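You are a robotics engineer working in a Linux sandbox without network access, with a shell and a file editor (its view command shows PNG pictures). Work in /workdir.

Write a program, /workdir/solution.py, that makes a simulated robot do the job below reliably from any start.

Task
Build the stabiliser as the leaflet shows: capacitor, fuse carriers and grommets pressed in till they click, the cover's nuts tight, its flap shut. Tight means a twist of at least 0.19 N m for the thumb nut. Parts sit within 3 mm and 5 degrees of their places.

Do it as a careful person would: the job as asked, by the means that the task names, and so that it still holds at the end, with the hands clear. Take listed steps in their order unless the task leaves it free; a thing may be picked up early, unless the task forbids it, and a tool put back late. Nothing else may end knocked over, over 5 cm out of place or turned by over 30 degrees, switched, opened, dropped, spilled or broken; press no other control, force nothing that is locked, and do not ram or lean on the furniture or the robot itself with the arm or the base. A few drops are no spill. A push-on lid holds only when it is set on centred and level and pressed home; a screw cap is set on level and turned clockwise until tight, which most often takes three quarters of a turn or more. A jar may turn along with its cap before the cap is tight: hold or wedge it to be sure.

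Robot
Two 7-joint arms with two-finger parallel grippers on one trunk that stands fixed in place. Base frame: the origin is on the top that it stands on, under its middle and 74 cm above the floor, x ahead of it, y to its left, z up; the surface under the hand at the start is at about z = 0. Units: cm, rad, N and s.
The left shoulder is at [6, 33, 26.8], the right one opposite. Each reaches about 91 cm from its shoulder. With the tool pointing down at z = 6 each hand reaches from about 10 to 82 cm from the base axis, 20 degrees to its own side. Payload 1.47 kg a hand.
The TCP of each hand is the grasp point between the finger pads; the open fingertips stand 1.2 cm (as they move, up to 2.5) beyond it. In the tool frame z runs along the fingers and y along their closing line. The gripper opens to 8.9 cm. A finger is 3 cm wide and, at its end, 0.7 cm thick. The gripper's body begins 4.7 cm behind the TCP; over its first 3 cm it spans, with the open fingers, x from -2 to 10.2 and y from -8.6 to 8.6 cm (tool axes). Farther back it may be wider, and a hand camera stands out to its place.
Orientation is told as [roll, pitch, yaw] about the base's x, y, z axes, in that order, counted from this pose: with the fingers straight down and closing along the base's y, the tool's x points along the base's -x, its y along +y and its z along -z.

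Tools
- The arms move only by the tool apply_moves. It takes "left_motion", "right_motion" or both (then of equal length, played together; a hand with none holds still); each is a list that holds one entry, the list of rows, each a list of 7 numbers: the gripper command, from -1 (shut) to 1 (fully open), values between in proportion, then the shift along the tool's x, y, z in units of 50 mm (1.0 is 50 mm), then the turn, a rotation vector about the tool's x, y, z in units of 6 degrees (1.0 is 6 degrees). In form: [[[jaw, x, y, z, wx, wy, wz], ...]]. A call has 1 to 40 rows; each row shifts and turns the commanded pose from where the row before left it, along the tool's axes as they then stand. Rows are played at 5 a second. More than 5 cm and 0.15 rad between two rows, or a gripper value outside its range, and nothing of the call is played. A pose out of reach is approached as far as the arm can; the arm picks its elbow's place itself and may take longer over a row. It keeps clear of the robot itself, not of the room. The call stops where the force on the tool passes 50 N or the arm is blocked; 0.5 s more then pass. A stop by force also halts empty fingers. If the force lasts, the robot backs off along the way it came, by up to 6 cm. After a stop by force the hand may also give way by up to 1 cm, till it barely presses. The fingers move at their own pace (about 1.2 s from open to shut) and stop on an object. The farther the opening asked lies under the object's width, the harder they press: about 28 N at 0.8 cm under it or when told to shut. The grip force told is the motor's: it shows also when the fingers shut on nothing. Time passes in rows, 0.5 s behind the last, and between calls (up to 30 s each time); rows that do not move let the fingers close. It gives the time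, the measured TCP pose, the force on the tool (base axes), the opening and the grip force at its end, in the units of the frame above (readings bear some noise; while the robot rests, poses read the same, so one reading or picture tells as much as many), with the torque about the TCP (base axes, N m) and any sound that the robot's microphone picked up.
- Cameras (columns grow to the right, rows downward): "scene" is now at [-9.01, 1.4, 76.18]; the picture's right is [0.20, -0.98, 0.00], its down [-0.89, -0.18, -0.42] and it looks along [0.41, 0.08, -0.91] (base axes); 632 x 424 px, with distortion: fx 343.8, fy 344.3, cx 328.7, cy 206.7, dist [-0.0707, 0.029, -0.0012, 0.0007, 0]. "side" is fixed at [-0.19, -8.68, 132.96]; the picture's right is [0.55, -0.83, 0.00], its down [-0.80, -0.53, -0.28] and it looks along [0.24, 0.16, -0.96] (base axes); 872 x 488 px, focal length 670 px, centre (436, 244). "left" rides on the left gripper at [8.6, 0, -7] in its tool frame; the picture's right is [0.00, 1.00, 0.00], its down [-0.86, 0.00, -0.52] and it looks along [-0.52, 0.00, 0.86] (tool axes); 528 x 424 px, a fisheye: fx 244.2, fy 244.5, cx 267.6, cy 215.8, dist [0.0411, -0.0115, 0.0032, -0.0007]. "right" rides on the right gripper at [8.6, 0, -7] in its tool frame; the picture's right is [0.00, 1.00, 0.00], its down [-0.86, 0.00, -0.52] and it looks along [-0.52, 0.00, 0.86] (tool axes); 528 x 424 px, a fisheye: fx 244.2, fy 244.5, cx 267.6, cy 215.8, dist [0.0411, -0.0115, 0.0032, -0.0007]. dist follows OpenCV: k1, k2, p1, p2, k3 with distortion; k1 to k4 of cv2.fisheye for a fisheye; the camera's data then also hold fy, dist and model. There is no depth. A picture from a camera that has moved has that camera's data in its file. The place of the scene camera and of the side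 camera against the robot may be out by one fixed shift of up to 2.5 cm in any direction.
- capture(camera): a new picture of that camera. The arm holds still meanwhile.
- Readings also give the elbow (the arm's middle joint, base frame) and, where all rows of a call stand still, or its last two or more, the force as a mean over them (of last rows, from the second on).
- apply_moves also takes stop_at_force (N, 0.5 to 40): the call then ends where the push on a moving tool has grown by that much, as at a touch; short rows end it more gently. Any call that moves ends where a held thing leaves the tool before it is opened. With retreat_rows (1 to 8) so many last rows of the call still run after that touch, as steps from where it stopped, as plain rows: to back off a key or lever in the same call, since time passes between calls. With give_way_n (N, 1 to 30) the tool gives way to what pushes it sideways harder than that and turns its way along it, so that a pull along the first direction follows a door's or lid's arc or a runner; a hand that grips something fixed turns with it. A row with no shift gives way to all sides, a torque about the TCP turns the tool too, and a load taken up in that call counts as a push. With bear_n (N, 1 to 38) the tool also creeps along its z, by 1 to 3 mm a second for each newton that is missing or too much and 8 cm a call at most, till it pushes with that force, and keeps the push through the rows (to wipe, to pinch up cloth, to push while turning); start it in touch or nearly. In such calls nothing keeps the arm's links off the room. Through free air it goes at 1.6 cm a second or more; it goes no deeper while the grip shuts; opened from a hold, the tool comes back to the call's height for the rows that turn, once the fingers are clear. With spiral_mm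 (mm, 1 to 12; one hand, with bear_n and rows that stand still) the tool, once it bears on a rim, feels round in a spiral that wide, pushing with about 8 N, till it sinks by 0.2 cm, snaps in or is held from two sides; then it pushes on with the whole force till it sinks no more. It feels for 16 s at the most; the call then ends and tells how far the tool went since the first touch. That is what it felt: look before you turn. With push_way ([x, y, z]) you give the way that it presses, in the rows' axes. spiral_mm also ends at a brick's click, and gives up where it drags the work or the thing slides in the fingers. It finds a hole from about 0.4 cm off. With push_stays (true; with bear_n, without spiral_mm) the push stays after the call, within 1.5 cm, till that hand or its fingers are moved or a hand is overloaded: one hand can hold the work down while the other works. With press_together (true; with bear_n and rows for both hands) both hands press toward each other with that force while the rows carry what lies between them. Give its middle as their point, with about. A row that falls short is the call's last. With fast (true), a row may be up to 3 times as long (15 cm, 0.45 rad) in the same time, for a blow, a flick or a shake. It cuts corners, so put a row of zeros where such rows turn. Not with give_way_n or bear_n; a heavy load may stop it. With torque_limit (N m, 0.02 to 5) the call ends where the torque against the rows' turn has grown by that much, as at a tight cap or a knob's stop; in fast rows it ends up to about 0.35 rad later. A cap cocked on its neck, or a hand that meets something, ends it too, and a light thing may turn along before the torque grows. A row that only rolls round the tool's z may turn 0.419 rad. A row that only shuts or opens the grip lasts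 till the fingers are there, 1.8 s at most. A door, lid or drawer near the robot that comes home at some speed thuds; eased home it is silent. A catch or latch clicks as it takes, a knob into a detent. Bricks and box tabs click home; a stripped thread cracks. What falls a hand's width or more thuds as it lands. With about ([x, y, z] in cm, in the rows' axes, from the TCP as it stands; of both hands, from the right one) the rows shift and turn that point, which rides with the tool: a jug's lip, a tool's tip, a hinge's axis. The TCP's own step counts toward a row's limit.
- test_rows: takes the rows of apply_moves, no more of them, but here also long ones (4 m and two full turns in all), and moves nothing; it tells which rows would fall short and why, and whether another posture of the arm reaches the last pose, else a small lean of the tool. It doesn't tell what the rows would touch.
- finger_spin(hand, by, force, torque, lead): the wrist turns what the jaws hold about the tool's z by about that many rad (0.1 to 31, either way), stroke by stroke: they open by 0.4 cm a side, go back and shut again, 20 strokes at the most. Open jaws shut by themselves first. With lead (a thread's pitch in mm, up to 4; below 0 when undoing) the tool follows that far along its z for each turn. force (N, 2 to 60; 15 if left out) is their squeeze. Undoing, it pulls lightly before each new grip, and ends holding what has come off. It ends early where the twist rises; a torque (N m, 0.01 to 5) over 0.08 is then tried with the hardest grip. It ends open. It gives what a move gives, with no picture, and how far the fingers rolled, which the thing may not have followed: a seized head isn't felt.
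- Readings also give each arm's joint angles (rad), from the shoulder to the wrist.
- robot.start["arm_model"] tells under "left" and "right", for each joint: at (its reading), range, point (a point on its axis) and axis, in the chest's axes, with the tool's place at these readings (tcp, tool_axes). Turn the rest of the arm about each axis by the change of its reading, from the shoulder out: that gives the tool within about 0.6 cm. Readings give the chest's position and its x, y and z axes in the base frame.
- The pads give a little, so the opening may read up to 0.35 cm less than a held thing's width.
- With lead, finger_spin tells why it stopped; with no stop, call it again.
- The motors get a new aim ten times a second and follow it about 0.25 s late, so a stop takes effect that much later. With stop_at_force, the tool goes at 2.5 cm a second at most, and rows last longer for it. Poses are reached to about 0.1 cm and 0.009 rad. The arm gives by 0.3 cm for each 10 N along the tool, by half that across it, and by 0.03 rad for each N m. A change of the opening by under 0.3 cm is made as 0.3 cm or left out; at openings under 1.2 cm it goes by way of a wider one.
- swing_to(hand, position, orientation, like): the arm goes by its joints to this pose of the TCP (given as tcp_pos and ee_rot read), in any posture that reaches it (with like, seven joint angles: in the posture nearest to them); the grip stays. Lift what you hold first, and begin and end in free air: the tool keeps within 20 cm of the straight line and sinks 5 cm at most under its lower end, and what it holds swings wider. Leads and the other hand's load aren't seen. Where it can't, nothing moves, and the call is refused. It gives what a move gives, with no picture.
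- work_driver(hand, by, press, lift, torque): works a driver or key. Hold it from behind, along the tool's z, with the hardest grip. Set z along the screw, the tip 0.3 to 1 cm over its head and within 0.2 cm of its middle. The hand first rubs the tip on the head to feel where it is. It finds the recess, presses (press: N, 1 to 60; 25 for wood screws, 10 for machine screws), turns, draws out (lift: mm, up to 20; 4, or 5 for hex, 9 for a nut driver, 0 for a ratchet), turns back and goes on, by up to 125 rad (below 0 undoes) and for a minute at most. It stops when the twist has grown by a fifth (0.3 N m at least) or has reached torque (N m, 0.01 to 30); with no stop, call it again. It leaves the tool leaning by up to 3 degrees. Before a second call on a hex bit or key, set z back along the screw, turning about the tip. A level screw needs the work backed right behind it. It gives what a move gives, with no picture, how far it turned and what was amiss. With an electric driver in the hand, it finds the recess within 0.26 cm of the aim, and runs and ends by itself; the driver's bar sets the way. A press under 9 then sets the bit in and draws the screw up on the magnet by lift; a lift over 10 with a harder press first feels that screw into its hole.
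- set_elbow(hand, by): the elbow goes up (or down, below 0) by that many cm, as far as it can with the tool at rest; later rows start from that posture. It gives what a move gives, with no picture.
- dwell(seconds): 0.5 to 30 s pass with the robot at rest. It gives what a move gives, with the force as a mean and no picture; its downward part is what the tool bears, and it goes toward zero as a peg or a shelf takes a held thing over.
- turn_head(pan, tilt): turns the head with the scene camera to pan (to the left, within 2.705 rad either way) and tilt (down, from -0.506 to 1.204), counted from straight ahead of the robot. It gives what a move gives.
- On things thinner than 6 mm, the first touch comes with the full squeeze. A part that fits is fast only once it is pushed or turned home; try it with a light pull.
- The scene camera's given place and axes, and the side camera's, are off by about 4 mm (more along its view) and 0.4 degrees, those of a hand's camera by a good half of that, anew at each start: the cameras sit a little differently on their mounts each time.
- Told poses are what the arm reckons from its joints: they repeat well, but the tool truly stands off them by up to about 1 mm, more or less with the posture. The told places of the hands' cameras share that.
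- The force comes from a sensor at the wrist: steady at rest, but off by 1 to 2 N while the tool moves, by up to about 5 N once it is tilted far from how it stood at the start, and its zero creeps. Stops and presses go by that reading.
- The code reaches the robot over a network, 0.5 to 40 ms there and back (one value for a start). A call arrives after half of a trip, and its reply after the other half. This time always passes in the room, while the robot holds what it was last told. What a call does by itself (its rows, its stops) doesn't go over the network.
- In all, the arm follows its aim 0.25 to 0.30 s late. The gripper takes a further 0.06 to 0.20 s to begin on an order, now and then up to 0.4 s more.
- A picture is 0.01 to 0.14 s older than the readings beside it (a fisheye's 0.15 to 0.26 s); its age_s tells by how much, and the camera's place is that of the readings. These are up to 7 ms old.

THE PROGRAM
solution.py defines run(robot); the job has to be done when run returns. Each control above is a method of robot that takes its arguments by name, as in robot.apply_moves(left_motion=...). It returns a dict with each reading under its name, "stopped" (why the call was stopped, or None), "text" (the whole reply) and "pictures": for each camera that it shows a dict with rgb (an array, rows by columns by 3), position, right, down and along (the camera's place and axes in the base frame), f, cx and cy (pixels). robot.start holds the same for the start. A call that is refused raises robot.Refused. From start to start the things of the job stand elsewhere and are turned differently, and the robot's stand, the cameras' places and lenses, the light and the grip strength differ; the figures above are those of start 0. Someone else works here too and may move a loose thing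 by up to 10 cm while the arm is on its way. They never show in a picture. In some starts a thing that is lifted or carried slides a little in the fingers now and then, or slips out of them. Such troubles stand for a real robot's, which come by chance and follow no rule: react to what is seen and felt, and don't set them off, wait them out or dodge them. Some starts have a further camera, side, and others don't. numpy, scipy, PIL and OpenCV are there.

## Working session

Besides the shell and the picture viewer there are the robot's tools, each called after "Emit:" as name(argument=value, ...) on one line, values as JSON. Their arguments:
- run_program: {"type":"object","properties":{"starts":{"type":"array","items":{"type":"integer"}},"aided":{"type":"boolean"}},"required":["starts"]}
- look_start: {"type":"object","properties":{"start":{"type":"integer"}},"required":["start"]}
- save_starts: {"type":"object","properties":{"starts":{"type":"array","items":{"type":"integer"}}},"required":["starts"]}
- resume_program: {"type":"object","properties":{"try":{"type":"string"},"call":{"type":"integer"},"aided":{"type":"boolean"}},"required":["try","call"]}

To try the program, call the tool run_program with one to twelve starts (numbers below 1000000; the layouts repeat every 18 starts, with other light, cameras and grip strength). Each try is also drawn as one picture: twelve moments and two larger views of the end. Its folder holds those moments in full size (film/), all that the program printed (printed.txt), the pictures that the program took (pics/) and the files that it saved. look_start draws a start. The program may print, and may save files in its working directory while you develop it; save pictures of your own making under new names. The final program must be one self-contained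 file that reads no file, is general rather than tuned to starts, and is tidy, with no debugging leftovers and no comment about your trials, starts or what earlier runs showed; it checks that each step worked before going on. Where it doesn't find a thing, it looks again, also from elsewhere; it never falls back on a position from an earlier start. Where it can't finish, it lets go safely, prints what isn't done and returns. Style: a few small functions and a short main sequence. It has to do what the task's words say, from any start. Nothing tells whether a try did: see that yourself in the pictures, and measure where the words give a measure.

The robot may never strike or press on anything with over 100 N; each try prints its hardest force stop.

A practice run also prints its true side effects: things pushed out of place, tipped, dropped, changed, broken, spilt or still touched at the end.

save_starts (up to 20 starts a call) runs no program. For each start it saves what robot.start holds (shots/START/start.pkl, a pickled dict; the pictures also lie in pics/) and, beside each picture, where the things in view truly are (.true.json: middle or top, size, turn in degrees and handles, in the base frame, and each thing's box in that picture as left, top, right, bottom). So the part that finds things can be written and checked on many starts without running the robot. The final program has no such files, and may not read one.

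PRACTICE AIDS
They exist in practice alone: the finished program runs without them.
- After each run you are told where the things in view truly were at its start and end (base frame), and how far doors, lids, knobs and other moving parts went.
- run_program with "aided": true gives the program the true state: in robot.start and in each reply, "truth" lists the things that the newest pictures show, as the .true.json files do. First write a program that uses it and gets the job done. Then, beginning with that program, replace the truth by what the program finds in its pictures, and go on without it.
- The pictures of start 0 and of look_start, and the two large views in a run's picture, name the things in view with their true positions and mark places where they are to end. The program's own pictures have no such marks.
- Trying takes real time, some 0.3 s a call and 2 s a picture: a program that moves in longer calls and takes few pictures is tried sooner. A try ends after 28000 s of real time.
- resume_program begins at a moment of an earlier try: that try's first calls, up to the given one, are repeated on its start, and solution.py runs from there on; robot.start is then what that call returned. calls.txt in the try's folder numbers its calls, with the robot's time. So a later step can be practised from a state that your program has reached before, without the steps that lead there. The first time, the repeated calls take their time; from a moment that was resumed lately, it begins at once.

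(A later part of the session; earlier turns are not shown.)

```bash
cd /workdir; wc -l src/*.py dev/*.py; ls runs | tail -30
```

```text
   179 src/a_shapes.py
    92 src/b_parts.py
    94 src/c_pictures.py
   125 src/d_fitting.py
   106 src/e_room.py
   234 src/f_arm.py
   168 src/g_look.py
   200 src/h_handle.py
   186 src/i_job.py
    48 dev/cam.py
   117 dev/debug.py
    50 dev/exp1.py
   159 dev/fake.py
    24 dev/inject.py
    43 dev/kin.py
    71 dev/lib.py
    72 dev/meas.py
  1968 total
016_start4
017_start4
018_start4
019_start4
020_start0
020_start1
020_start2
020_start3
020_start7
020_start9
021_start0
021_start10
021_start13
021_start2
021_start3
021_start5
021_start6
021_start9
022_start13
022_start15
022_start2
022_start4
023_start1
023_start11
023_start12
023_start14
023_start16
023_start17
023_start7
023_start8
```

```bash
cd /workdir; cat src/a_shapes.py src/b_parts.py src/c_pictures.py
```

```text
"""Builds the voltage stabiliser of the leaflet.

The hand cameras map the table and find each part by matching a small solid model to their
pictures. A part is then picked up, checked in the fingers and put in its place; one that lies
the wrong way up is first stood up on a free patch of table. Lengths are in cm, poses are 4 x 4
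matrices, and most functions take whole stacks of poses at once.
"""
import contextlib
import functools
import itertools

import cv2
import numpy as np
from scipy import ndimage
from scipy.sparse.csgraph import dijkstra
from scipy.spatial import cKDTree
from scipy.spatial.transform import Rotation


class Trouble(Exception):
    """A step did not go as planned."""


class NoWay(Trouble):
    """An arm cannot get to a pose."""


class Stuck(Exception):
    """The job cannot be finished."""


# ---------------------------------------------------------------------------- poses

inv = np.linalg.inv
norm = np.linalg.norm
DOWN = np.diag([-1.0, 1, -1, 1])
CUBE = np.array(list(itertools.product((-1, 1), repeat=3)))


def shift(x=0, y=0, z=0):
    offset = np.stack(np.broadcast_arrays(x, y, z), -1)
    pose = np.tile(np.eye(4), offset.shape[:-1] + (1, 1))
    pose[..., :3, 3] = offset
    return pose


def turn(axis, degrees):
    return nudge(np.radians(degrees)[..., None] * np.eye(6)[3 + "xyz".index(axis)])


def nudge(step):
    """The pose of a shift and a rotation vector, six numbers in all."""
    step = np.asarray(step, float)
    pose = shift(step[..., 0], step[..., 1], step[..., 2])
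    pose[..., :3, :3] = Rotation.from_rotvec(step[..., 3:].reshape(-1, 3)).as_matrix().reshape(step.shape[:-1] + (3, 3))
    return pose


def step_of(pose):
    """The reverse of nudge."""
    spin = Rotation.from_matrix(pose[..., :3, :3].reshape(-1, 3, 3)).as_rotvec()
    return np.concatenate([pose[..., :3, 3], spin.reshape(pose.shape[:-2] + (3,))], -1)


def chain(*stacks):
    """Every product of one pose from each stack."""
    result = np.eye(4)[None]
    for stack in stacks:
        result = (result[:, None] @ np.reshape(stack, (-1, 4, 4))).reshape(-1, 4, 4)
    return result


def place(pose, points):
    return np.asarray(points, float) @ np.swapaxes(pose[..., :3, :3], -1, -2) + pose[..., None, :3, 3]


def origin(pose):
    return pose[..., :3, 3]


def around(count):
    return turn("z", np.arange(count) * 360 / count)


# ---------------------------------------------------------------------------- shapes

def box(colour, x, y, z):
    return colour, *zip(x, y, z), False


def disc(colour, x, y, radius, z):
    return colour, (x - radius, y - radius, z[0]), (x + radius, y + radius, z[1]), True


def span(middle, half):
    return middle - half, middle + half


class Solid:
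    """A shape made of boxes and upright cylinders. Of two colours named, the first is for faces that look up."""

    def __init__(self, *pieces):
        self.pieces = pieces
        colours, low, high, is_round = zip(*pieces)
        self.paints = np.array([name for colour in colours for name in (colour.split()[0], colour.split()[-1])] + ["shade"])
        low, high = np.minimum(low, high), np.maximum(low, high)
        self.middle, self.half, self.round = (high + low) / 2, (high - low) / 2, np.array(is_round)
        self.corners = np.array(list(itertools.product(*zip(low.min(0), high.max(0)))))
        self.centre = self.corners.mean(0)

    def distance(self, points):
        """How far the points are outside the shape."""
        offset = abs(points[..., None, :] - self.middle)
        out = offset - self.half
        radial = norm(offset[..., :2], axis=-1, keepdims=True) - self.half[:, :1]
        out[..., :2] = np.where(self.round[:, None], radial * [1, 0] - [0, 99], out[..., :2])
        return (norm(np.maximum(out, 0), axis=-1) + np.minimum(out.max(-1), 0)).min(-1)

    def cast(self, poses, eye, rays):
        """How far each ray from the eye goes, and which paint it meets: see paints."""
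        eye = place(inv(poses), [eye]).astype(np.float32)
        rays = (rays @ poses[..., :3, :3]).astype(np.float32) + 1e-9
        ways = np.moveaxis(rays, -1, 0).copy()
        depth, piece = np.full(ways.shape[1:], 1e4, np.float32), np.full(ways.shape[1:], -1)
        for k, (middle, half) in enumerate(zip(np.float32(self.middle), np.float32(self.half))):
            offset = np.moveaxis(middle - eye, -1, 0)
            along, reach = offset / ways, (half / abs(ways.T)).T
            if self.round[k]:
                square = (ways[:2] ** 2).sum(0)
                along[:2] = (offset * ways)[:2].sum(0) / square
                chord = along[0] ** 2 + (half[0] ** 2 - (offset[:2] ** 2).sum(0)) / square
                reach[:2] = np.sign(chord) * np.sqrt(abs(chord))
            near, far = (along - reach).max(0), (along + reach).min(0)
            hit = (near < far) & (near < depth) & (near > 0)
            depth[hit], piece[hit] = near[hit], k
        normal = (eye + depth[..., None] * rays - self.middle[piece]) / self.half[piece]
        flat = abs(normal) >= abs(normal).max(-1, keepdims=True)
        flat[..., :2] |= self.round[piece][..., None] & (abs(normal[..., 2:]) < 0.99)
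        flat[..., 2] &= ~flat[..., 0]
        upward = (normal * flat * poses[..., None, 2, :3]).sum(-1) > 0.5
        return depth, np.where(piece < 0, -1, 2 * piece + ~upward)

    def edges(self, spacing):
        """Short strokes along all edges, as their two ends."""
        lines = []
        for middle, half, is_round in zip(self.middle, self.half, self.round):
            rim = around(24)[:, :3, 0] if is_round else np.array([[1, 1, 0], [-1, 1, 0], [-1, -1, 0], [1, -1, 0]])
            top, foot = middle + half * (rim + [0, 0, 1]), middle + half * (rim - [0, 0, 1])
            lines += zip(top, np.roll(top, 1, 0))
            lines += [*zip(foot, np.roll(foot, 1, 0)), *zip(top, foot)] if half[2] > 0.03 or is_round else []
        stops = [np.linspace(a, b, int(norm(a - b) / spacing) + 2) for a, b in lines if norm(a - b) > 0.05]
        return np.vstack([points[:-1] for points in stops]), np.vstack([points[1:] for points in stops])

    def balls(self, least=0.0):
        """Balls (x, y, z, radius) that fill the shape."""
        rows = []
        for middle, half in zip(self.middle, self.half):
            radius = max(half.min(), least)
            room = np.maximum(half - radius, 0)
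            steps = [np.linspace(-r, r, int(np.ceil(1.3 * r / radius)) + 1) for r in room]
            rows += [[*(middle + offset), radius] for offset in itertools.product(*steps)]
        return np.array(rows)


def fingertip(opening):
    """How far the fingers reach beyond the TCP."""
    return np.sqrt(5.8 ** 2 - (opening / 2 - 0.8) ** 2) - 3.3


def gripper(opening):
    tip, pad = fingertip(opening), opening / 2
    fingers = [box("black", span(0, x), (side * (pad + near), side * (pad + far)), (tip - back, tip - front))
               for side in (-1, 1)
               for x, near, far, front, back in ((1.5, 0, 0.7, 0, 0.8), (1.5, 0, 1.25, 0.8, 4),
                                                 (1, 0.2, 3, 4, 6.4), (1, 1.3, 4.7, 6, 8.6))]
    return Solid(*fingers,
                 box("white", span(0, 3), span(0, 5.8), (-11, -4.4)), box("white", span(0, 4.3), span(0, 5.5), (-17, -9)),
                 box("white", (-6.6, -2.6), span(0, 2.6), (-13.6, -7.1)),
                 box("black", (6.8, 11.2), span(0, 2.2), (-10.2, -5.8)), box("black", (3, 8.5), span(0, 1.9), (-13.3, -8.5)))
# ---------------------------------------------------------------------------- the parts

FUSES, NOTCHES, STUDS = (-2.1, -6.1), (1.4, 6.02), (-9.57, 9.57)
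WALLS = [((-10.7, 10.7), (4.8, 5)), ((-10.7, -10.5), (-5, 5)), ((10.5, 10.7), (-5, 5)),
         ((-10.7, 0.56), (-5, -4.8)), ((2.24, 5.18), (-5, -4.8)), ((6.86, 10.7), (-5, -4.8))]
CASE = Solid(box("blue", span(0, 10.7), span(0, 5), (0, 0.3)), box("blue", (0, 7), (-5, -4.8), (0, 3.6)),
             *[box("rim blue", x, y, (0, 6.6)) for x, y in WALLS],
             *[box("white shade", span(x, 1.2), span(0, 2.5), (0.3, 3.4)) for x in FUSES],
             *[box("shade", span(x, 0.175), span(y, 0.556), (3.4, 3.41)) for x in FUSES for y in (-1.4, 1.4)],
             *[box("blue", span(x, 0.9), span(0, 0.9), (0, 6.57)) for x in STUDS],
             *[disc("any", x, 0, 0.25, (6.57, 8.2)) for x in STUDS],
             box("any", span(2.3, 2.25), span(2.3, 1.1), (0.3, 4.95)), box("any", (0.8, 3.8), (0.1, 4.5), (1, 4.2)),
             disc("any", 6.8, 1.4, 1.65, (0.3, 2.27)))
OPEN_FLAP = [box("any", span(-4, 3.75), y, z) for y, z in (((3.1, 4.2), (0.8, 3)), ((3.9, 5), (3, 5.2)), ((4.6, 5.8), (5.2, 7.3)))]
COVER = Solid(*[box("white shade", x, span(0, 5.2), (0.65, 0.8)) for x in ((-0.1, 10.95), (-10.95, -7.9))],
              *[box("white shade", (-7.9, -0.1), (3.32 * side, 5.2 * side), (0.65, 0.8)) for side in (-1, 1)],
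              *[box("any", span(0, 10.95), (5.05 * side, 5.2 * side), (0, 0.65)) for side in (-1, 1)],
              *[box("any", (10.8 * side, 10.95 * side), span(0, 5.2), (0, 0.65)) for side in (-1, 1)],
              box("black soot", span(0.8, 0.55), span(0, 3), (3, 4.2)),
              *[box("any", span(0.8, 0.4), span(y, 0.4), (0.8, 3)) for y in (-2.5, 2.5)],
              *OPEN_FLAP, box("any", span(-4, 0.7), (5, 6.6), (4.8, 6.3)),
              *[disc("any", x, 0, 0.7, (0.8, 1.2)) for x in STUDS],
              *[box("shade", span(5 + 2.39 * column, 1), span(0.757 * row, 0.13), (0.8, 0.81))
                for column in (-1, 0, 1) for row in np.arange(-4.5, 5)])
CAPACITOR = Solid(disc("navy teal", 0, 0, 1.37, (0.05, 4.45)), *[disc("steel shade", 0, 0, 1.33, z) for z in ((0, 0.05), (4.45, 4.5))])
CARRIER = Solid(box("brown umber", span(0, 0.97), span(0, 2.27), (1.13, 3.47)),
                *[box("brass olive", span(0, 0.1), span(y, 0.5), (0, 1.13)) for y in (-1.4, 1.4)])
GROMMET = Solid(*[box("black soot", span(0, 1.2), (0.2 * side, 0.63 * side), (0, 2.4)) for side in (-1, 1)],
                box("soot", span(0, 0.82), span(0, 0.2), (0.38, 2.38)), box("black soot", span(0, 0.82), span(0, 0.2), (2.38, 2.4)))
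NUT = Solid(disc("brass olive", 0, 0, 1.24, (0.4, 1.4)), disc("brass olive", 0, 0, 0.65, (0, 0.4)), disc("shade", 0, 0, 0.33, (-0.01, 1.41)))


def grips(width, *ways, frame=np.eye(4)):
    """Ways to hold a part, as its width and the tool's pose on it. Each way names the tool's lean and where the fingertips are."""
    return [(width, frame @ shift(x, 0, z) @ turn("y", lean) @ DOWN @ turn("z", roll) @ shift(z=-fingertip(width)))
            for lean, x, z in ways for roll in (0, 180)]


class Kind:
    """A kind of thing: its shape, its telling colours with their heights, and how it may lie and be held.

    Its turns leave it as it is. Its entry is how far it stays above its seat if it misses, how much deeper it surely
    goes if not, and the force to feel that with."""

    def __init__(self, name, solid, signs, lying=(), turns=around(1), holds=(), stands=(0,), lean=45, entry=None):
        self.name, self.solid, self.signs, self.turns, self.holds = name, solid, signs, turns, holds
        self.lean, self.entry, self.size = lean, entry, norm(solid.corners[0] - solid.centre)
        self.rough = Solid(*[piece for piece, half in zip(solid.pieces, np.sort(solid.half)) if half[1] * half[2] > 0.004 * self.size ** 2])
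        self.strokes = [shape.edges(0.1 * self.size ** 0.6) for shape in (solid, self.rough)]
        self.rests, self.stands = self.on_table([("y", 0), *lying]), self.on_table([("y", angle) for angle in stands])

    def on_table(self, ways):
        centred = np.array([turn(*way) for way in ways]) @ shift(*-self.solid.centre)
        return shift(z=-place(centred, self.solid.corners)[..., 2].min(1)) @ centred

    def fit_cost(self, grip):
        return 0 if -grip[2, 2] > np.cos(np.radians(self.lean + 1)) else np.inf

    def joined(self, part, seat):
        """This kind with a part in it."""
        pieces = [(colour if part is cover else "any", low + origin(seat), high + origin(seat), is_round)
                  for colour, low, high, is_round in part.solid.pieces]
        return Kind(self.name, Solid(*self.solid.pieces, *pieces), [("white", 6.8)] if part is cover else self.signs)


class Thing:
    def __init__(self, kind, pose, raised=False):
        self.kind, self.pose, self.raised = kind, pose, raised

    @property
    def centre(self):
        return place(self.pose, [self.kind.solid.centre])[0]


ACROSS = turn("z", 90)
case = Kind("case", CASE, [("blue", 3)], holds=[hold for x, y in ((2, 4.9), (-4, 4.9), (-2, -4.9))
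                                               for hold in grips(0.2, (0, 0, 4.8), (25, 0, 5), (-25, 0, 5), frame=shift(x, y))])
cover = Kind("cover", COVER, [("white", 1.5)], entry=(1.55, 1.1, 4),
             holds=grips(1.08, (0, 0, 2.6), (20, -0.3, 2.5), (-20, 0.3, 2.5), (-33, 0.5, 2.6), (-45, 0.7, 2.7), frame=shift(0.8) @ ACROSS))
capacitor = Kind("capacitor", CAPACITOR, [("steel", 4.5), ("navy", 2.2)], [("y", 90)], chain(around(24), [shift(), shift(z=4.5) @ DOWN]),
                 grips(2.76, (0, 0, 2.8), (20, -0.2, 2.8), (45, 0, 2.6)), entry=(1.47, 0.7, 5))
carrier = Kind("fuse carrier", CARRIER, [("brown", 1.6)], [("y", 90), ("y", 180), ("x", 90)], around(2),
               grips(4.6, (0, 0, 1.5), (20, 0, 1.9), (35, 0.4, 2.1), (45, 0.3, 2.35), (57, 0.1, 2.3), (70, -0.2, 2.3), (90, -0.7, 2.3),
                     (110, -0.2, 2.3), (123, 0.1, 2.3), (135, 0.3, 2.2), (180, 0, 3.1))
               + grips(2, (0, 0, 1.5), (45, 0.3, 2.3), (135, 0.3, 2.25), frame=ACROSS)
               + grips(3.47, (0, 0, -0.7), frame=shift(z=1.735) @ turn("y", 90) @ ACROSS), [90], entry=(1.1, 0.3, 8))
grommet = Kind("grommet", GROMMET, [("black", 1.4)], [("x", 90)], around(2),
               grips(1.27, (0, 0, 0.7), (20, -0.1, 0.9), (33, -0.1, 1.1), (45, 0.1, 1.3))
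               + grips(2.4, (0, 0, 0.7), (25, 0, 0.9), (45, 0.6, 1.3), frame=ACROSS), lean=33, entry=(3.3, 1.3, 5))
nut = Kind("thumb nut", NUT, [("brass", 1.1)], [("y", 90), ("y", 180)], around(12),
           grips(2.48, (0, 0, 0.3), (15, -0.3, 0.65), (30, -0.6, 1), (45, -0.6, 1.3), (85, -0.6, 1.7), (120, -0.8, -0.05)),
           [0, 25, 100], lean=0, entry=(1.27, 0.4, 3))
# ---------------------------------------------------------------------------- pictures

class View:
    """A picture with its camera. Colours are told as logarithms, against the green of the table, and with how burnt out they are."""

    def __init__(self, picture, tool=None, opening=0.0, mount=np.eye(4)):
        self.told = shift(*picture["position"])
        axes = np.transpose([picture["right"], picture["down"], picture["along"]])
        self.told[:3, :3] = Rotation.from_matrix(axes).as_matrix()
        self.pose, self.tool = self.told @ mount, tool
        self.focus = np.array([picture["f"], picture.get("fy", picture["f"])])
        self.centre = np.array([picture["cx"], picture["cy"]])
        self.bend, self.fisheye = picture.get("dist", np.zeros(5)), picture.get("model") == "fisheye"
        self.rgb = np.asarray(picture["rgb"], np.float32)
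        self.size = np.array(self.rgb.shape[1::-1])
        smooth = np.log(cv2.GaussianBlur(self.rgb, (0, 0), 0.8) + 8)
        self.clear = np.ones(self.rgb.shape[:2], bool)
        if tool is not None:
            column, row = np.meshgrid(*map(np.arange, self.size)) - self.centre[:, None, None]
            self.clear = (np.hypot(column, row) <= 265) & (row <= 138)
            self.blank(Solid(*gripper(opening).pieces[:8]), tool, [0.15, 0.03, 0.1])
        self.table = self.table_colour(smooth[self.clear][::7])
        self.colour = np.float32(np.dstack([(smooth - self.table) @ TONES.T, np.clip(2 * smooth.mean(2) - 10.1, 0, 1)]))
        self.green = (abs(self.colour[..., 1]) < 0.06) & (abs(self.colour[..., 2]) < 0.08) & self.clear & (abs(self.colour[..., 0] + 0.1) < 0.7)

    def blank(self, solid, pose, margin=0.2):
        """Leaves out the pixels that a shape hides."""
        mask = self.clear.astype(np.uint8)
        for middle, half in zip(solid.middle, solid.half):
            outline = self.project(place(pose, middle + (half + margin) * CUBE))
            cv2.fillConvexPoly(mask, cv2.convexHull(outline.round().astype(np.int32)), 0)
        self.clear = mask > 0

    def table_colour(self, pixels):
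        tone = pixels @ TONES.T
        green = np.array([4.4, 0.16, 0.05])
        for width in (0.09, 0.06, 0.05, 0.05):
            pick = norm((tone - green)[:, 1:] * [1.7, 1], axis=1) < width
            green = np.median(tone[pick], 0) if pick.sum() > 100 else green
        return inv(TONES) @ green

    def project(self, points):
        """Pixels of points; what lies behind the camera goes far outside the picture."""
        local = (points - origin(self.pose)) @ self.pose[:3, :3]
        off_axis = np.hypot(local[..., 0], local[..., 1]) + 1e-9
        angle = np.arctan2(off_axis, local[..., 2])
        k, r = self.bend, angle if self.fisheye else np.tan(np.minimum(angle, 1.5))
        s = r * r
        r = r * (1 + s * (k[0] + s * (k[1] + s * (k[2] + s * k[3]))) if self.fisheye else 1 + s * (k[0] + s * k[1]))
        return local[..., :2] * (np.where(angle < 1.2, r, 9) / off_axis)[..., None] * self.focus + self.centre

    def rays(self, pixels):
        """Directions of a hand camera's pixels."""
        flat = (pixels - self.centre) / self.focus
        angle = r = norm(flat, axis=-1, keepdims=True) + 1e-9
        for _ in range(6):
            angle = r / np.polyval([*self.bend[::-1], 1], angle * angle)
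        return np.concatenate([flat / r * np.sin(angle), np.cos(angle)], -1) @ self.pose[:3, :3].T

    def read(self, image, pixels):
        """The image's values at the nearest pixels, zero outside it."""
        inside = ((pixels >= 0) & (pixels < self.size - 1)).all(-1)
        index = np.where(inside[..., None], pixels + 0.5, 0).astype(int)
        values = image[index[..., 1], index[..., 0]]
        values[~inside] = 0
        return values


TONES = np.array([[1 / 3, 1 / 3, 1 / 3], [-0.5, 1, -0.5], [0.5, 0, -0.5]], np.float32)
GREY = np.array([-0.14, 0], np.float32)
# Brightness, greenness and warmth; their spreads; and the brightness at which glare has washed the colour out.
COLOURS = {"table": (-0.2, 0, 0, 0.55, 0.035, 0.04, 9), "white": (0.85, -0.137, -0.005, 0.25, 0.025, 0.025, 9),
           "blue": (-0.3, -0.105, -0.115, 0.5, 0.03, 0.03, 9), "rim": (0.7, -0.11, -0.09, 0.45, 0.04, 0.06, 9),
           "steel": (0.7, -0.14, -0.025, 0.35, 0.025, 0.035, 9), "grey": (0, -0.1, 0, 0.45, 0.05, 0.04, 9),
           "black": (-0.55, -0.15, -0.022, 0.3, 0.028, 0.025, 9), "soot": (-1.2, -0.1, -0.01, 0.38, 0.05, 0.03, 9),
           "navy": (-0.2, -0.2, -0.32, 0.45, 0.06, 0.09, 0.9), "teal": (-0.45, -0.12, -0.17, 0.35, 0.05, 0.11, 9),
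           "brown": (-0.15, -0.25, 0.28, 0.45, 0.035, 0.055, 0.6), "umber": (-0.8, -0.12, 0.19, 0.35, 0.07, 0.1, 9),
           "brass": (0.15, 0.245, 0.6, 0.65, 0.065, 0.1, 9), "olive": (-0.55, 0.13, 0.3, 0.35, 0.11, 0.2, 9),
           "shade": (-0.9, 0, 0.2, 0.7, 0.2, 0.35, 9), "any": (0, -0.12, 0, 1, 0.08, 0.25, 9)}


def likeness(colours, name):
    """From 0 to 1, how much the colours are like the named one."""
    mean, spread, glare = np.split(np.float32(COLOURS[name]), [3, 6])
    offset = colours[..., :3] - mean
    offset[..., 1:] += (mean[1:] - GREY) * np.clip(colours[..., :1] + 1 - glare, colours[..., 3:] * (name != "table"), 1)
    return (1 + ((offset / spread) ** 2).sum(-1) / 12) ** -4


def evidence(colours, name):
    """From -1 to 1, how much the colours speak for the named one and against the table and the clutter on it."""
    own, table = (likeness(colours, key) / np.prod(COLOURS[key][3:6]) for key in (name, "table"))
    doubt = 0.05 if name in ("white", "blue", "steel", "black", "navy", "brown", "brass") else 0.3
    return np.log(doubt + np.minimum(own / (table * (1 - colours[..., 3]) + 12), 15)) / 3
```

```bash
cd /workdir; cat src/d_fitting.py src/e_room.py
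```

```text
# ---------------------------------------------------------------------------- fitting shapes to pictures

def about(pose, point, steps):
    """The pose, shifted and turned about one of its points by steps in the room's axes."""
    pivot = shift(*np.moveaxis(place(pose, [point])[..., 0, :], -1, 0))
    return pivot @ nudge(steps) @ inv(pivot) @ pose


def judge(kind, views, spot, count=26):
    """A function that scores poses near a spot by the colours, and tells how much of what it might score that is."""
    samples, limit = [], 0
    for view in views:
        steps = np.linspace(-1, 1, count) * (1.1 * kind.size + 0.7) * view.focus[0] / norm(spot - origin(view.pose))
        pixels = view.project(spot) + np.reshape(np.meshgrid(steps, steps), (2, -1)).T
        pixels = pixels[view.read(view.clear, pixels)]
        table = {name: evidence(view.read(view.colour, pixels), name) for name in set(kind.rough.paints)}
        samples.append((origin(view.pose), view.rays(pixels), np.array([table[name] for name in kind.rough.paints[:-1]] + [0 * pixels[:, 0]])))
        limit += np.max([table[name] for name, _ in kind.signs if name in table], 0, initial=0).sum()

    def verdict(poses):
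        total, area = 0, 0
        for eye, rays, gains in samples:
            paint = kind.rough.cast(poses, eye, rays)[1]
            total, area = total + gains[paint, np.arange(len(rays))].sum(1), area + (paint >= 0).sum(1)
        return total / (np.maximum(area, limit) + 10), total
    return verdict


def match(kind, views, spot, heights=(0,)):
    """For each way that a thing may lie near a spot, the best first: its score, how well it explains the colours, and its pose.

    Given heights above the table to start from, the thing may also lie raised and tilted."""
    verdict, random = judge(kind, views, spot), np.random.default_rng(0)
    spread = np.array([0.6, 0.6, 0.5, 0.07, 0.07, min(0.3, 1.2 / kind.size)]) * [1, 1, any(heights), any(heights), any(heights), 1]
    best = []
    for rest in kind.rests:
        poses = chain(shift(*spot[:2], np.array(heights)), around(18), rest)
        score = verdict(poses)[1]
        for scale in np.repeat([1, 0.6, 0.35, 0.2, 0.1], 1 + any(heights)):
            keep = np.argsort(-score)[:int(3 + 6 * scale)]
            fresh = about(poses[random.choice(keep, 50)], kind.solid.centre, random.normal(size=(50, 6)) * spread * scale)
            fresh[:, 2, 3] -= np.minimum(place(fresh, kind.solid.corners)[..., 2].min(1), 0)
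            poses, score = np.vstack([poses[keep], fresh]), np.r_[score[keep], verdict(fresh)[1]]
        best.append(poses[score.argmax()])
    quality, score = verdict(np.array(best))
    return [(score[k], quality[k], best[k]) for k in np.argsort(-score)]


def trace(kind, pose, view, reach):
    """Points on the shape's visible edges, the ways across them, and the pixels at which the picture has them."""
    starts, ends = kind.strokes[reach > 2]
    points = (starts + ends) / 2
    pixels, along = view.project(place(pose, points)), view.project(place(pose, ends)) - view.project(place(pose, starts))
    across = along[:, ::-1] * [1, -1] / (norm(along, axis=1, keepdims=True) + 1e-9)
    depths, paints = kind.solid.cast(pose[None], origin(view.pose), view.rays(pixels + np.multiply.outer([-0.5, 0.5], across)))
    sides = kind.solid.paints[paints]
    vague = np.isin(sides, ("shade", "blue"))
    keep = ((sides[0] != sides[1]) & (sides != "any").all(0) & ~vague.all(0) & (depths.max(0) > norm(place(pose, points) - origin(view.pose), axis=1) - 0.3)
            & view.read(view.clear, pixels + np.multiply.outer([-2, 2], across)).all(0) & (norm(along, axis=1) > 0.6))
    points, pixels, across, sides, vague = points[keep], pixels[keep], across[keep], sides[:, keep], vague[:, keep]
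    if not len(points):
        return points, across, pixels
    offsets = np.arange(-reach - 1.5, reach + 1.6, 0.5)
    line = (pixels[:, None] + offsets[:, None] * across[:, None]).astype(np.float32)
    rgb, colours = (cv2.remap(image, line, None, cv2.INTER_CUBIC) for image in (view.rgb, view.colour))
    left, right = alike = np.full((2,) + line.shape[:2], 0.3)
    for name in set(sides[~vague]):
        alike[sides == name] = likeness(colours, name)[np.nonzero(sides == name)[1]] + 0.003
    lean = np.log(left / right)
    slope = norm(rgb[:, 4:] - rgb[:, :-4], axis=-1)
    before, at, after = slope[:, :-2], slope[:, 1:-1], slope[:, 2:]
    merit = at * (at >= before) * (at > after) * np.clip(lean[:, 1:-5] - lean[:, 5:-1], 0, 1) * np.sqrt(left[:, :-6] * right[:, 6:])
    peak = offsets[3:-3] + 0.25 * (after - before) / np.maximum(2 * at - before - after, 1e-6)
    offset = np.where(merit.max(1) > 0.3, peak[np.arange(len(peak)), merit.argmax(1)], 99)
    return points, across, pixels + offset[:, None] * across


def refine(kind, pose, views, freedom, frame=None, mount=np.zeros(6), reaches=(6, 3, 2, 2)):
    """Pulls a pose on to the edges in the pictures, as far as its freedom in that frame lets it.

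    Returns the pose, the share of its edges that were met, and a correction of the camera's mount within the given freedom."""
    frame = shift(*place(pose, [kind.solid.centre])[0]) if frame is None else frame
    scale, state = np.r_[freedom, mount], np.zeros(12)

    def seen(view, states):
        return view.pose @ inv(nudge(states[..., 6:] * mount)) @ inv(view.pose) @ frame @ nudge(states[..., :6] * freedom) @ inv(frame) @ pose

    for reach in reaches:
        traces = [trace(kind, seen(view, state), view, reach) for view in views]
        weight = np.concatenate([np.full(len(points), 150 / (len(points) + 30)) for points, _, _ in traces])
        for tolerance in (0.8 * reach, 0.5 * reach + 0.5, 0.3 * reach + 0.9):
            states = state + 0.01 * np.eye(13, 12, -1)
            misfit = np.hstack([((view.project(place(seen(view, states), points)) - target) * across).sum(-1)
                                for view, (points, across, target) in zip(views, traces)])
            slopes = (misfit[1:] - misfit[0]) / 0.01
            pull = slopes * weight / (1 + (misfit[0] / tolerance) ** 2) ** 2
            state = state - np.linalg.solve(pull @ slopes.T + np.eye(12), pull @ misfit[0] + state)
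    step = state * scale
    return frame @ nudge(step[:6]) @ inv(frame) @ pose, (abs(misfit[0]) < 1).sum() / (len(weight) + 5), nudge(step[6:])


def spots(kind, views, count, lift=0):
    """The likeliest places for a thing at some height: where a top view of it fits the maps of its telling colours, above all the last."""
    steps = np.arange(-int(kind.size / CELL) - 3, int(kind.size / CELL) + 4) * CELL
    rays = np.stack(np.meshgrid(steps, steps, [-200], indexing="ij"), -1).reshape(-1, 3)
    tops = kind.rough.paints[kind.rough.cast(chain(around(24), kind.rests), [0, 0, 200], rays)[1]].reshape(-1, len(steps), len(steps))
    fits = []
    for colour, height in kind.signs:
        points, shown, seen = FLOOR + [0, 0, height + lift], 0, 0.3
        for view in views:
            pixels = view.project(points)
            weight = view.read(view.clear, pixels) * (30 / norm(points - origin(view.pose), axis=-1)) ** 3
            shown, seen = shown + weight * likeness(view.read(view.colour, pixels), colour), seen + weight
        fits.append(np.max([cv2.filter2D(shown / seen, -1, mask / mask.sum() - ~mask / (~mask).sum(), borderType=cv2.BORDER_CONSTANT)
                            for mask in tops == colour if mask.any()], 0).clip(0))
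    fit = np.sqrt(fits[-1] * (0.75 * fits[0] + 0.25 * fits[-1]))
    peaks = (fit == ndimage.maximum_filter(fit, len(steps) // 4 + 2)) & (fit > 0.07)
    return FLOOR[peaks][np.argsort(-fit[peaks])[:count]] + [0, 0, kind.solid.centre[2] + lift]


def best_views(kind, views, spot, count=3):
    """The views that show most of what lies at a spot."""
    points = spot + 0.6 * kind.size * around(12)[:, :3, 0]
    merit = np.array([view.read(view.clear, view.project(points)).mean() ** 2 / norm(spot - origin(view.pose)) ** 2 for view in views])
    return [views[k] for k in np.argsort(-merit)[:count] if merit[k] > 0.2 * merit.max()]
# ---------------------------------------------------------------------------- the room

CELL = 0.5
FLOOR = np.stack(np.meshgrid(np.arange(-3, 72, CELL), np.arange(-80, 80, CELL), [0.0], indexing="ij"), -1)[:, :, 0]
LEVELS = np.array([0.3, 1, 1.7, 2.5, 3.5, 4.7, 6, 7.5, 9, 12, 15, 18, 21, 24, 28])
MAST = Solid(disc("black", 0, 0, 6, (0, 2)), box("black", (-4, 5), span(0, 4), (0, 12)),
             box("black", (-6, 3), span(0, 3), (0, 70)), box("black", (-16, 0), span(0, 9), (66, 90)))


def crease(views, along, across, axis):
    """The first place across at which a dark line runs over the green: the foot of a wall, or None."""
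    grid = np.zeros((len(across), len(along), 3))
    grid[..., axis], grid[..., 1 - axis] = across[:, None], along
    dips = []
    for view in views:
        pixels = view.project(grid)
        light = np.where(view.read((view.colour[..., 1] > -0.12) & view.clear, pixels), view.read(view.colour[..., 0], pixels), np.nan)
        dips.append(np.roll(light, 5, 0) + np.roll(light, -5, 0) - 2 * light)
    dips = np.ma.masked_invalid(np.hstack(dips)[5:-5])
    depth = np.where(dips.count(1) > 20, np.ma.median(dips, 1).filled(0), 0)
    first = np.argmax(depth > 0.3)
    return across[5 + first + depth[first:first + 8].argmax()] if depth[first] > 0.3 else None


class Room:
    """What the arms have to keep clear of: walls, known things, and a height map of all the rest."""

    def __init__(self):
        self.right, self.back = -99.0, 99.0
        self.fixtures, self.unit, self.seated, self.heard = [MAST], None, [], ""
        self.setbacks, self.random = 0, np.random.default_rng(0)
        self.redraw([])

    def whim(self):
        """A random cost that grows with the setbacks, so that a choice that failed is not simply repeated."""
        return self.random.random() * min(self.setbacks, 3) / 3

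    def redraw(self, views):
        """Starts the height map afresh from these views."""
        self.views = views
        self.free = np.zeros(FLOOR.shape[:2] + LEVELS.shape, bool)
        self.carve(*views)

    def find_walls(self, views, doubt):
        right = crease(views, np.arange(-2, 65, 0.5), np.arange(-40, -100, -0.4), 1)
        back = crease(views, np.arange(-70, -25, 0.5), np.arange(55, 100, 0.4), 0)
        self.right = self.right if right is None else right + doubt
        self.back = self.back if back is None else back - doubt

    def carve(self, *views):
        """Frees the space through which the views see bare table."""
        for view in views:
            bare = ndimage.binary_erosion(view.green)
            for k, z in enumerate(LEVELS):
                self.free[..., k] |= view.read(bare, view.project(FLOOR + [0, 0, z]))
        self.index()

    def clear(self, solid, pose, margin):
        """Takes a thing of known shape out of the height map."""
        near = norm(FLOOR - place(pose, [solid.centre]) * [1, 1, 0], axis=-1) < norm(solid.corners[0] - solid.centre) + 3
        top, distance = min(place(pose, solid.corners)[:, 2].max(), 13), np.full(near.shape, np.inf)
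        columns = FLOOR[near][:, None] + np.outer(np.arange(0.5, top, 0.5), [0, 0, 1])
        distance[near] = solid.distance(place(inv(pose), columns)).min(1)
        self.free[distance < margin] = True
        self.free[(distance < 4) & (self.height <= 2.5 * top)] |= LEVELS >= max(top - 1.5, 6)
        self.index()

    def index(self):
        self.height = np.where(self.free.any(2), LEVELS[self.free.argmax(2)], LEVELS[-1]) * ~self.free[..., 0]
        lower = ndimage.minimum_filter(self.height, 3)
        skin = [FLOOR[(self.height >= z) & (lower < z) | (self.height == z)] + [0, 0, z] for z in LEVELS]
        self.tree = cKDTree(np.vstack(skin + [[[0, 0, -9]]]))

    def wall_distance(self, centres):
        return np.minimum(centres[..., 1] - self.right, self.back - centres[..., 0])

    def give_way(self, centres, radii):
        """Takes the side wall to be nearer than thought if an arm was stopped close to it."""
        reach = (centres[:, 1] - radii).min()
        if reach < self.right + 5:
            self.right = max(self.right, reach) + 1.5

    def gap(self, centres, radii):
        """The least clearance of each set of balls, up to 3 cm."""
        near = np.minimum(np.minimum(centres[..., 2], self.wall_distance(centres)), radii + 3)
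        low = centres[..., 2] - radii < LEVELS[-1] + 3
        near[low] = np.minimum(near[low], self.tree.query(centres[low], distance_upper_bound=radii.max() + 3)[0])
        for solid, pose in [(solid, np.eye(4)) for solid in self.fixtures] + ([(self.unit.kind.solid, self.unit.pose)] if self.unit else []):
            local = place(inv(pose), centres)
            close = norm(np.maximum(abs(local - solid.centre) - solid.corners[-1] + solid.centre, 0), axis=-1) < near
            if close.any():
                near[close] = np.minimum(near[close], solid.distance(local[close]))
        return (near - radii).min(-1)

    def hides(self, point, eyes):
        """Whether something stands between a point and each of the eyes."""
        ways = (eyes - point) / norm(eyes - point, axis=1, keepdims=True)
        points = point + ways[:, None] * np.arange(1, 18, 0.5)[:, None]
        hidden = self.gap(points[:, 10:], np.array([0.5])) < 0
        if self.unit and not self.in_case(point):
            hidden |= self.unit.kind.solid.distance(place(inv(self.unit.pose), points[:, 4:])).min(1) < 1
        return hidden

    def in_case(self, point):
        """Whether a point is within the outline of the case."""
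        return (abs(place(inv(self.unit.pose), [point])[0, :2]) < [10.9, 5.3]).all()
```

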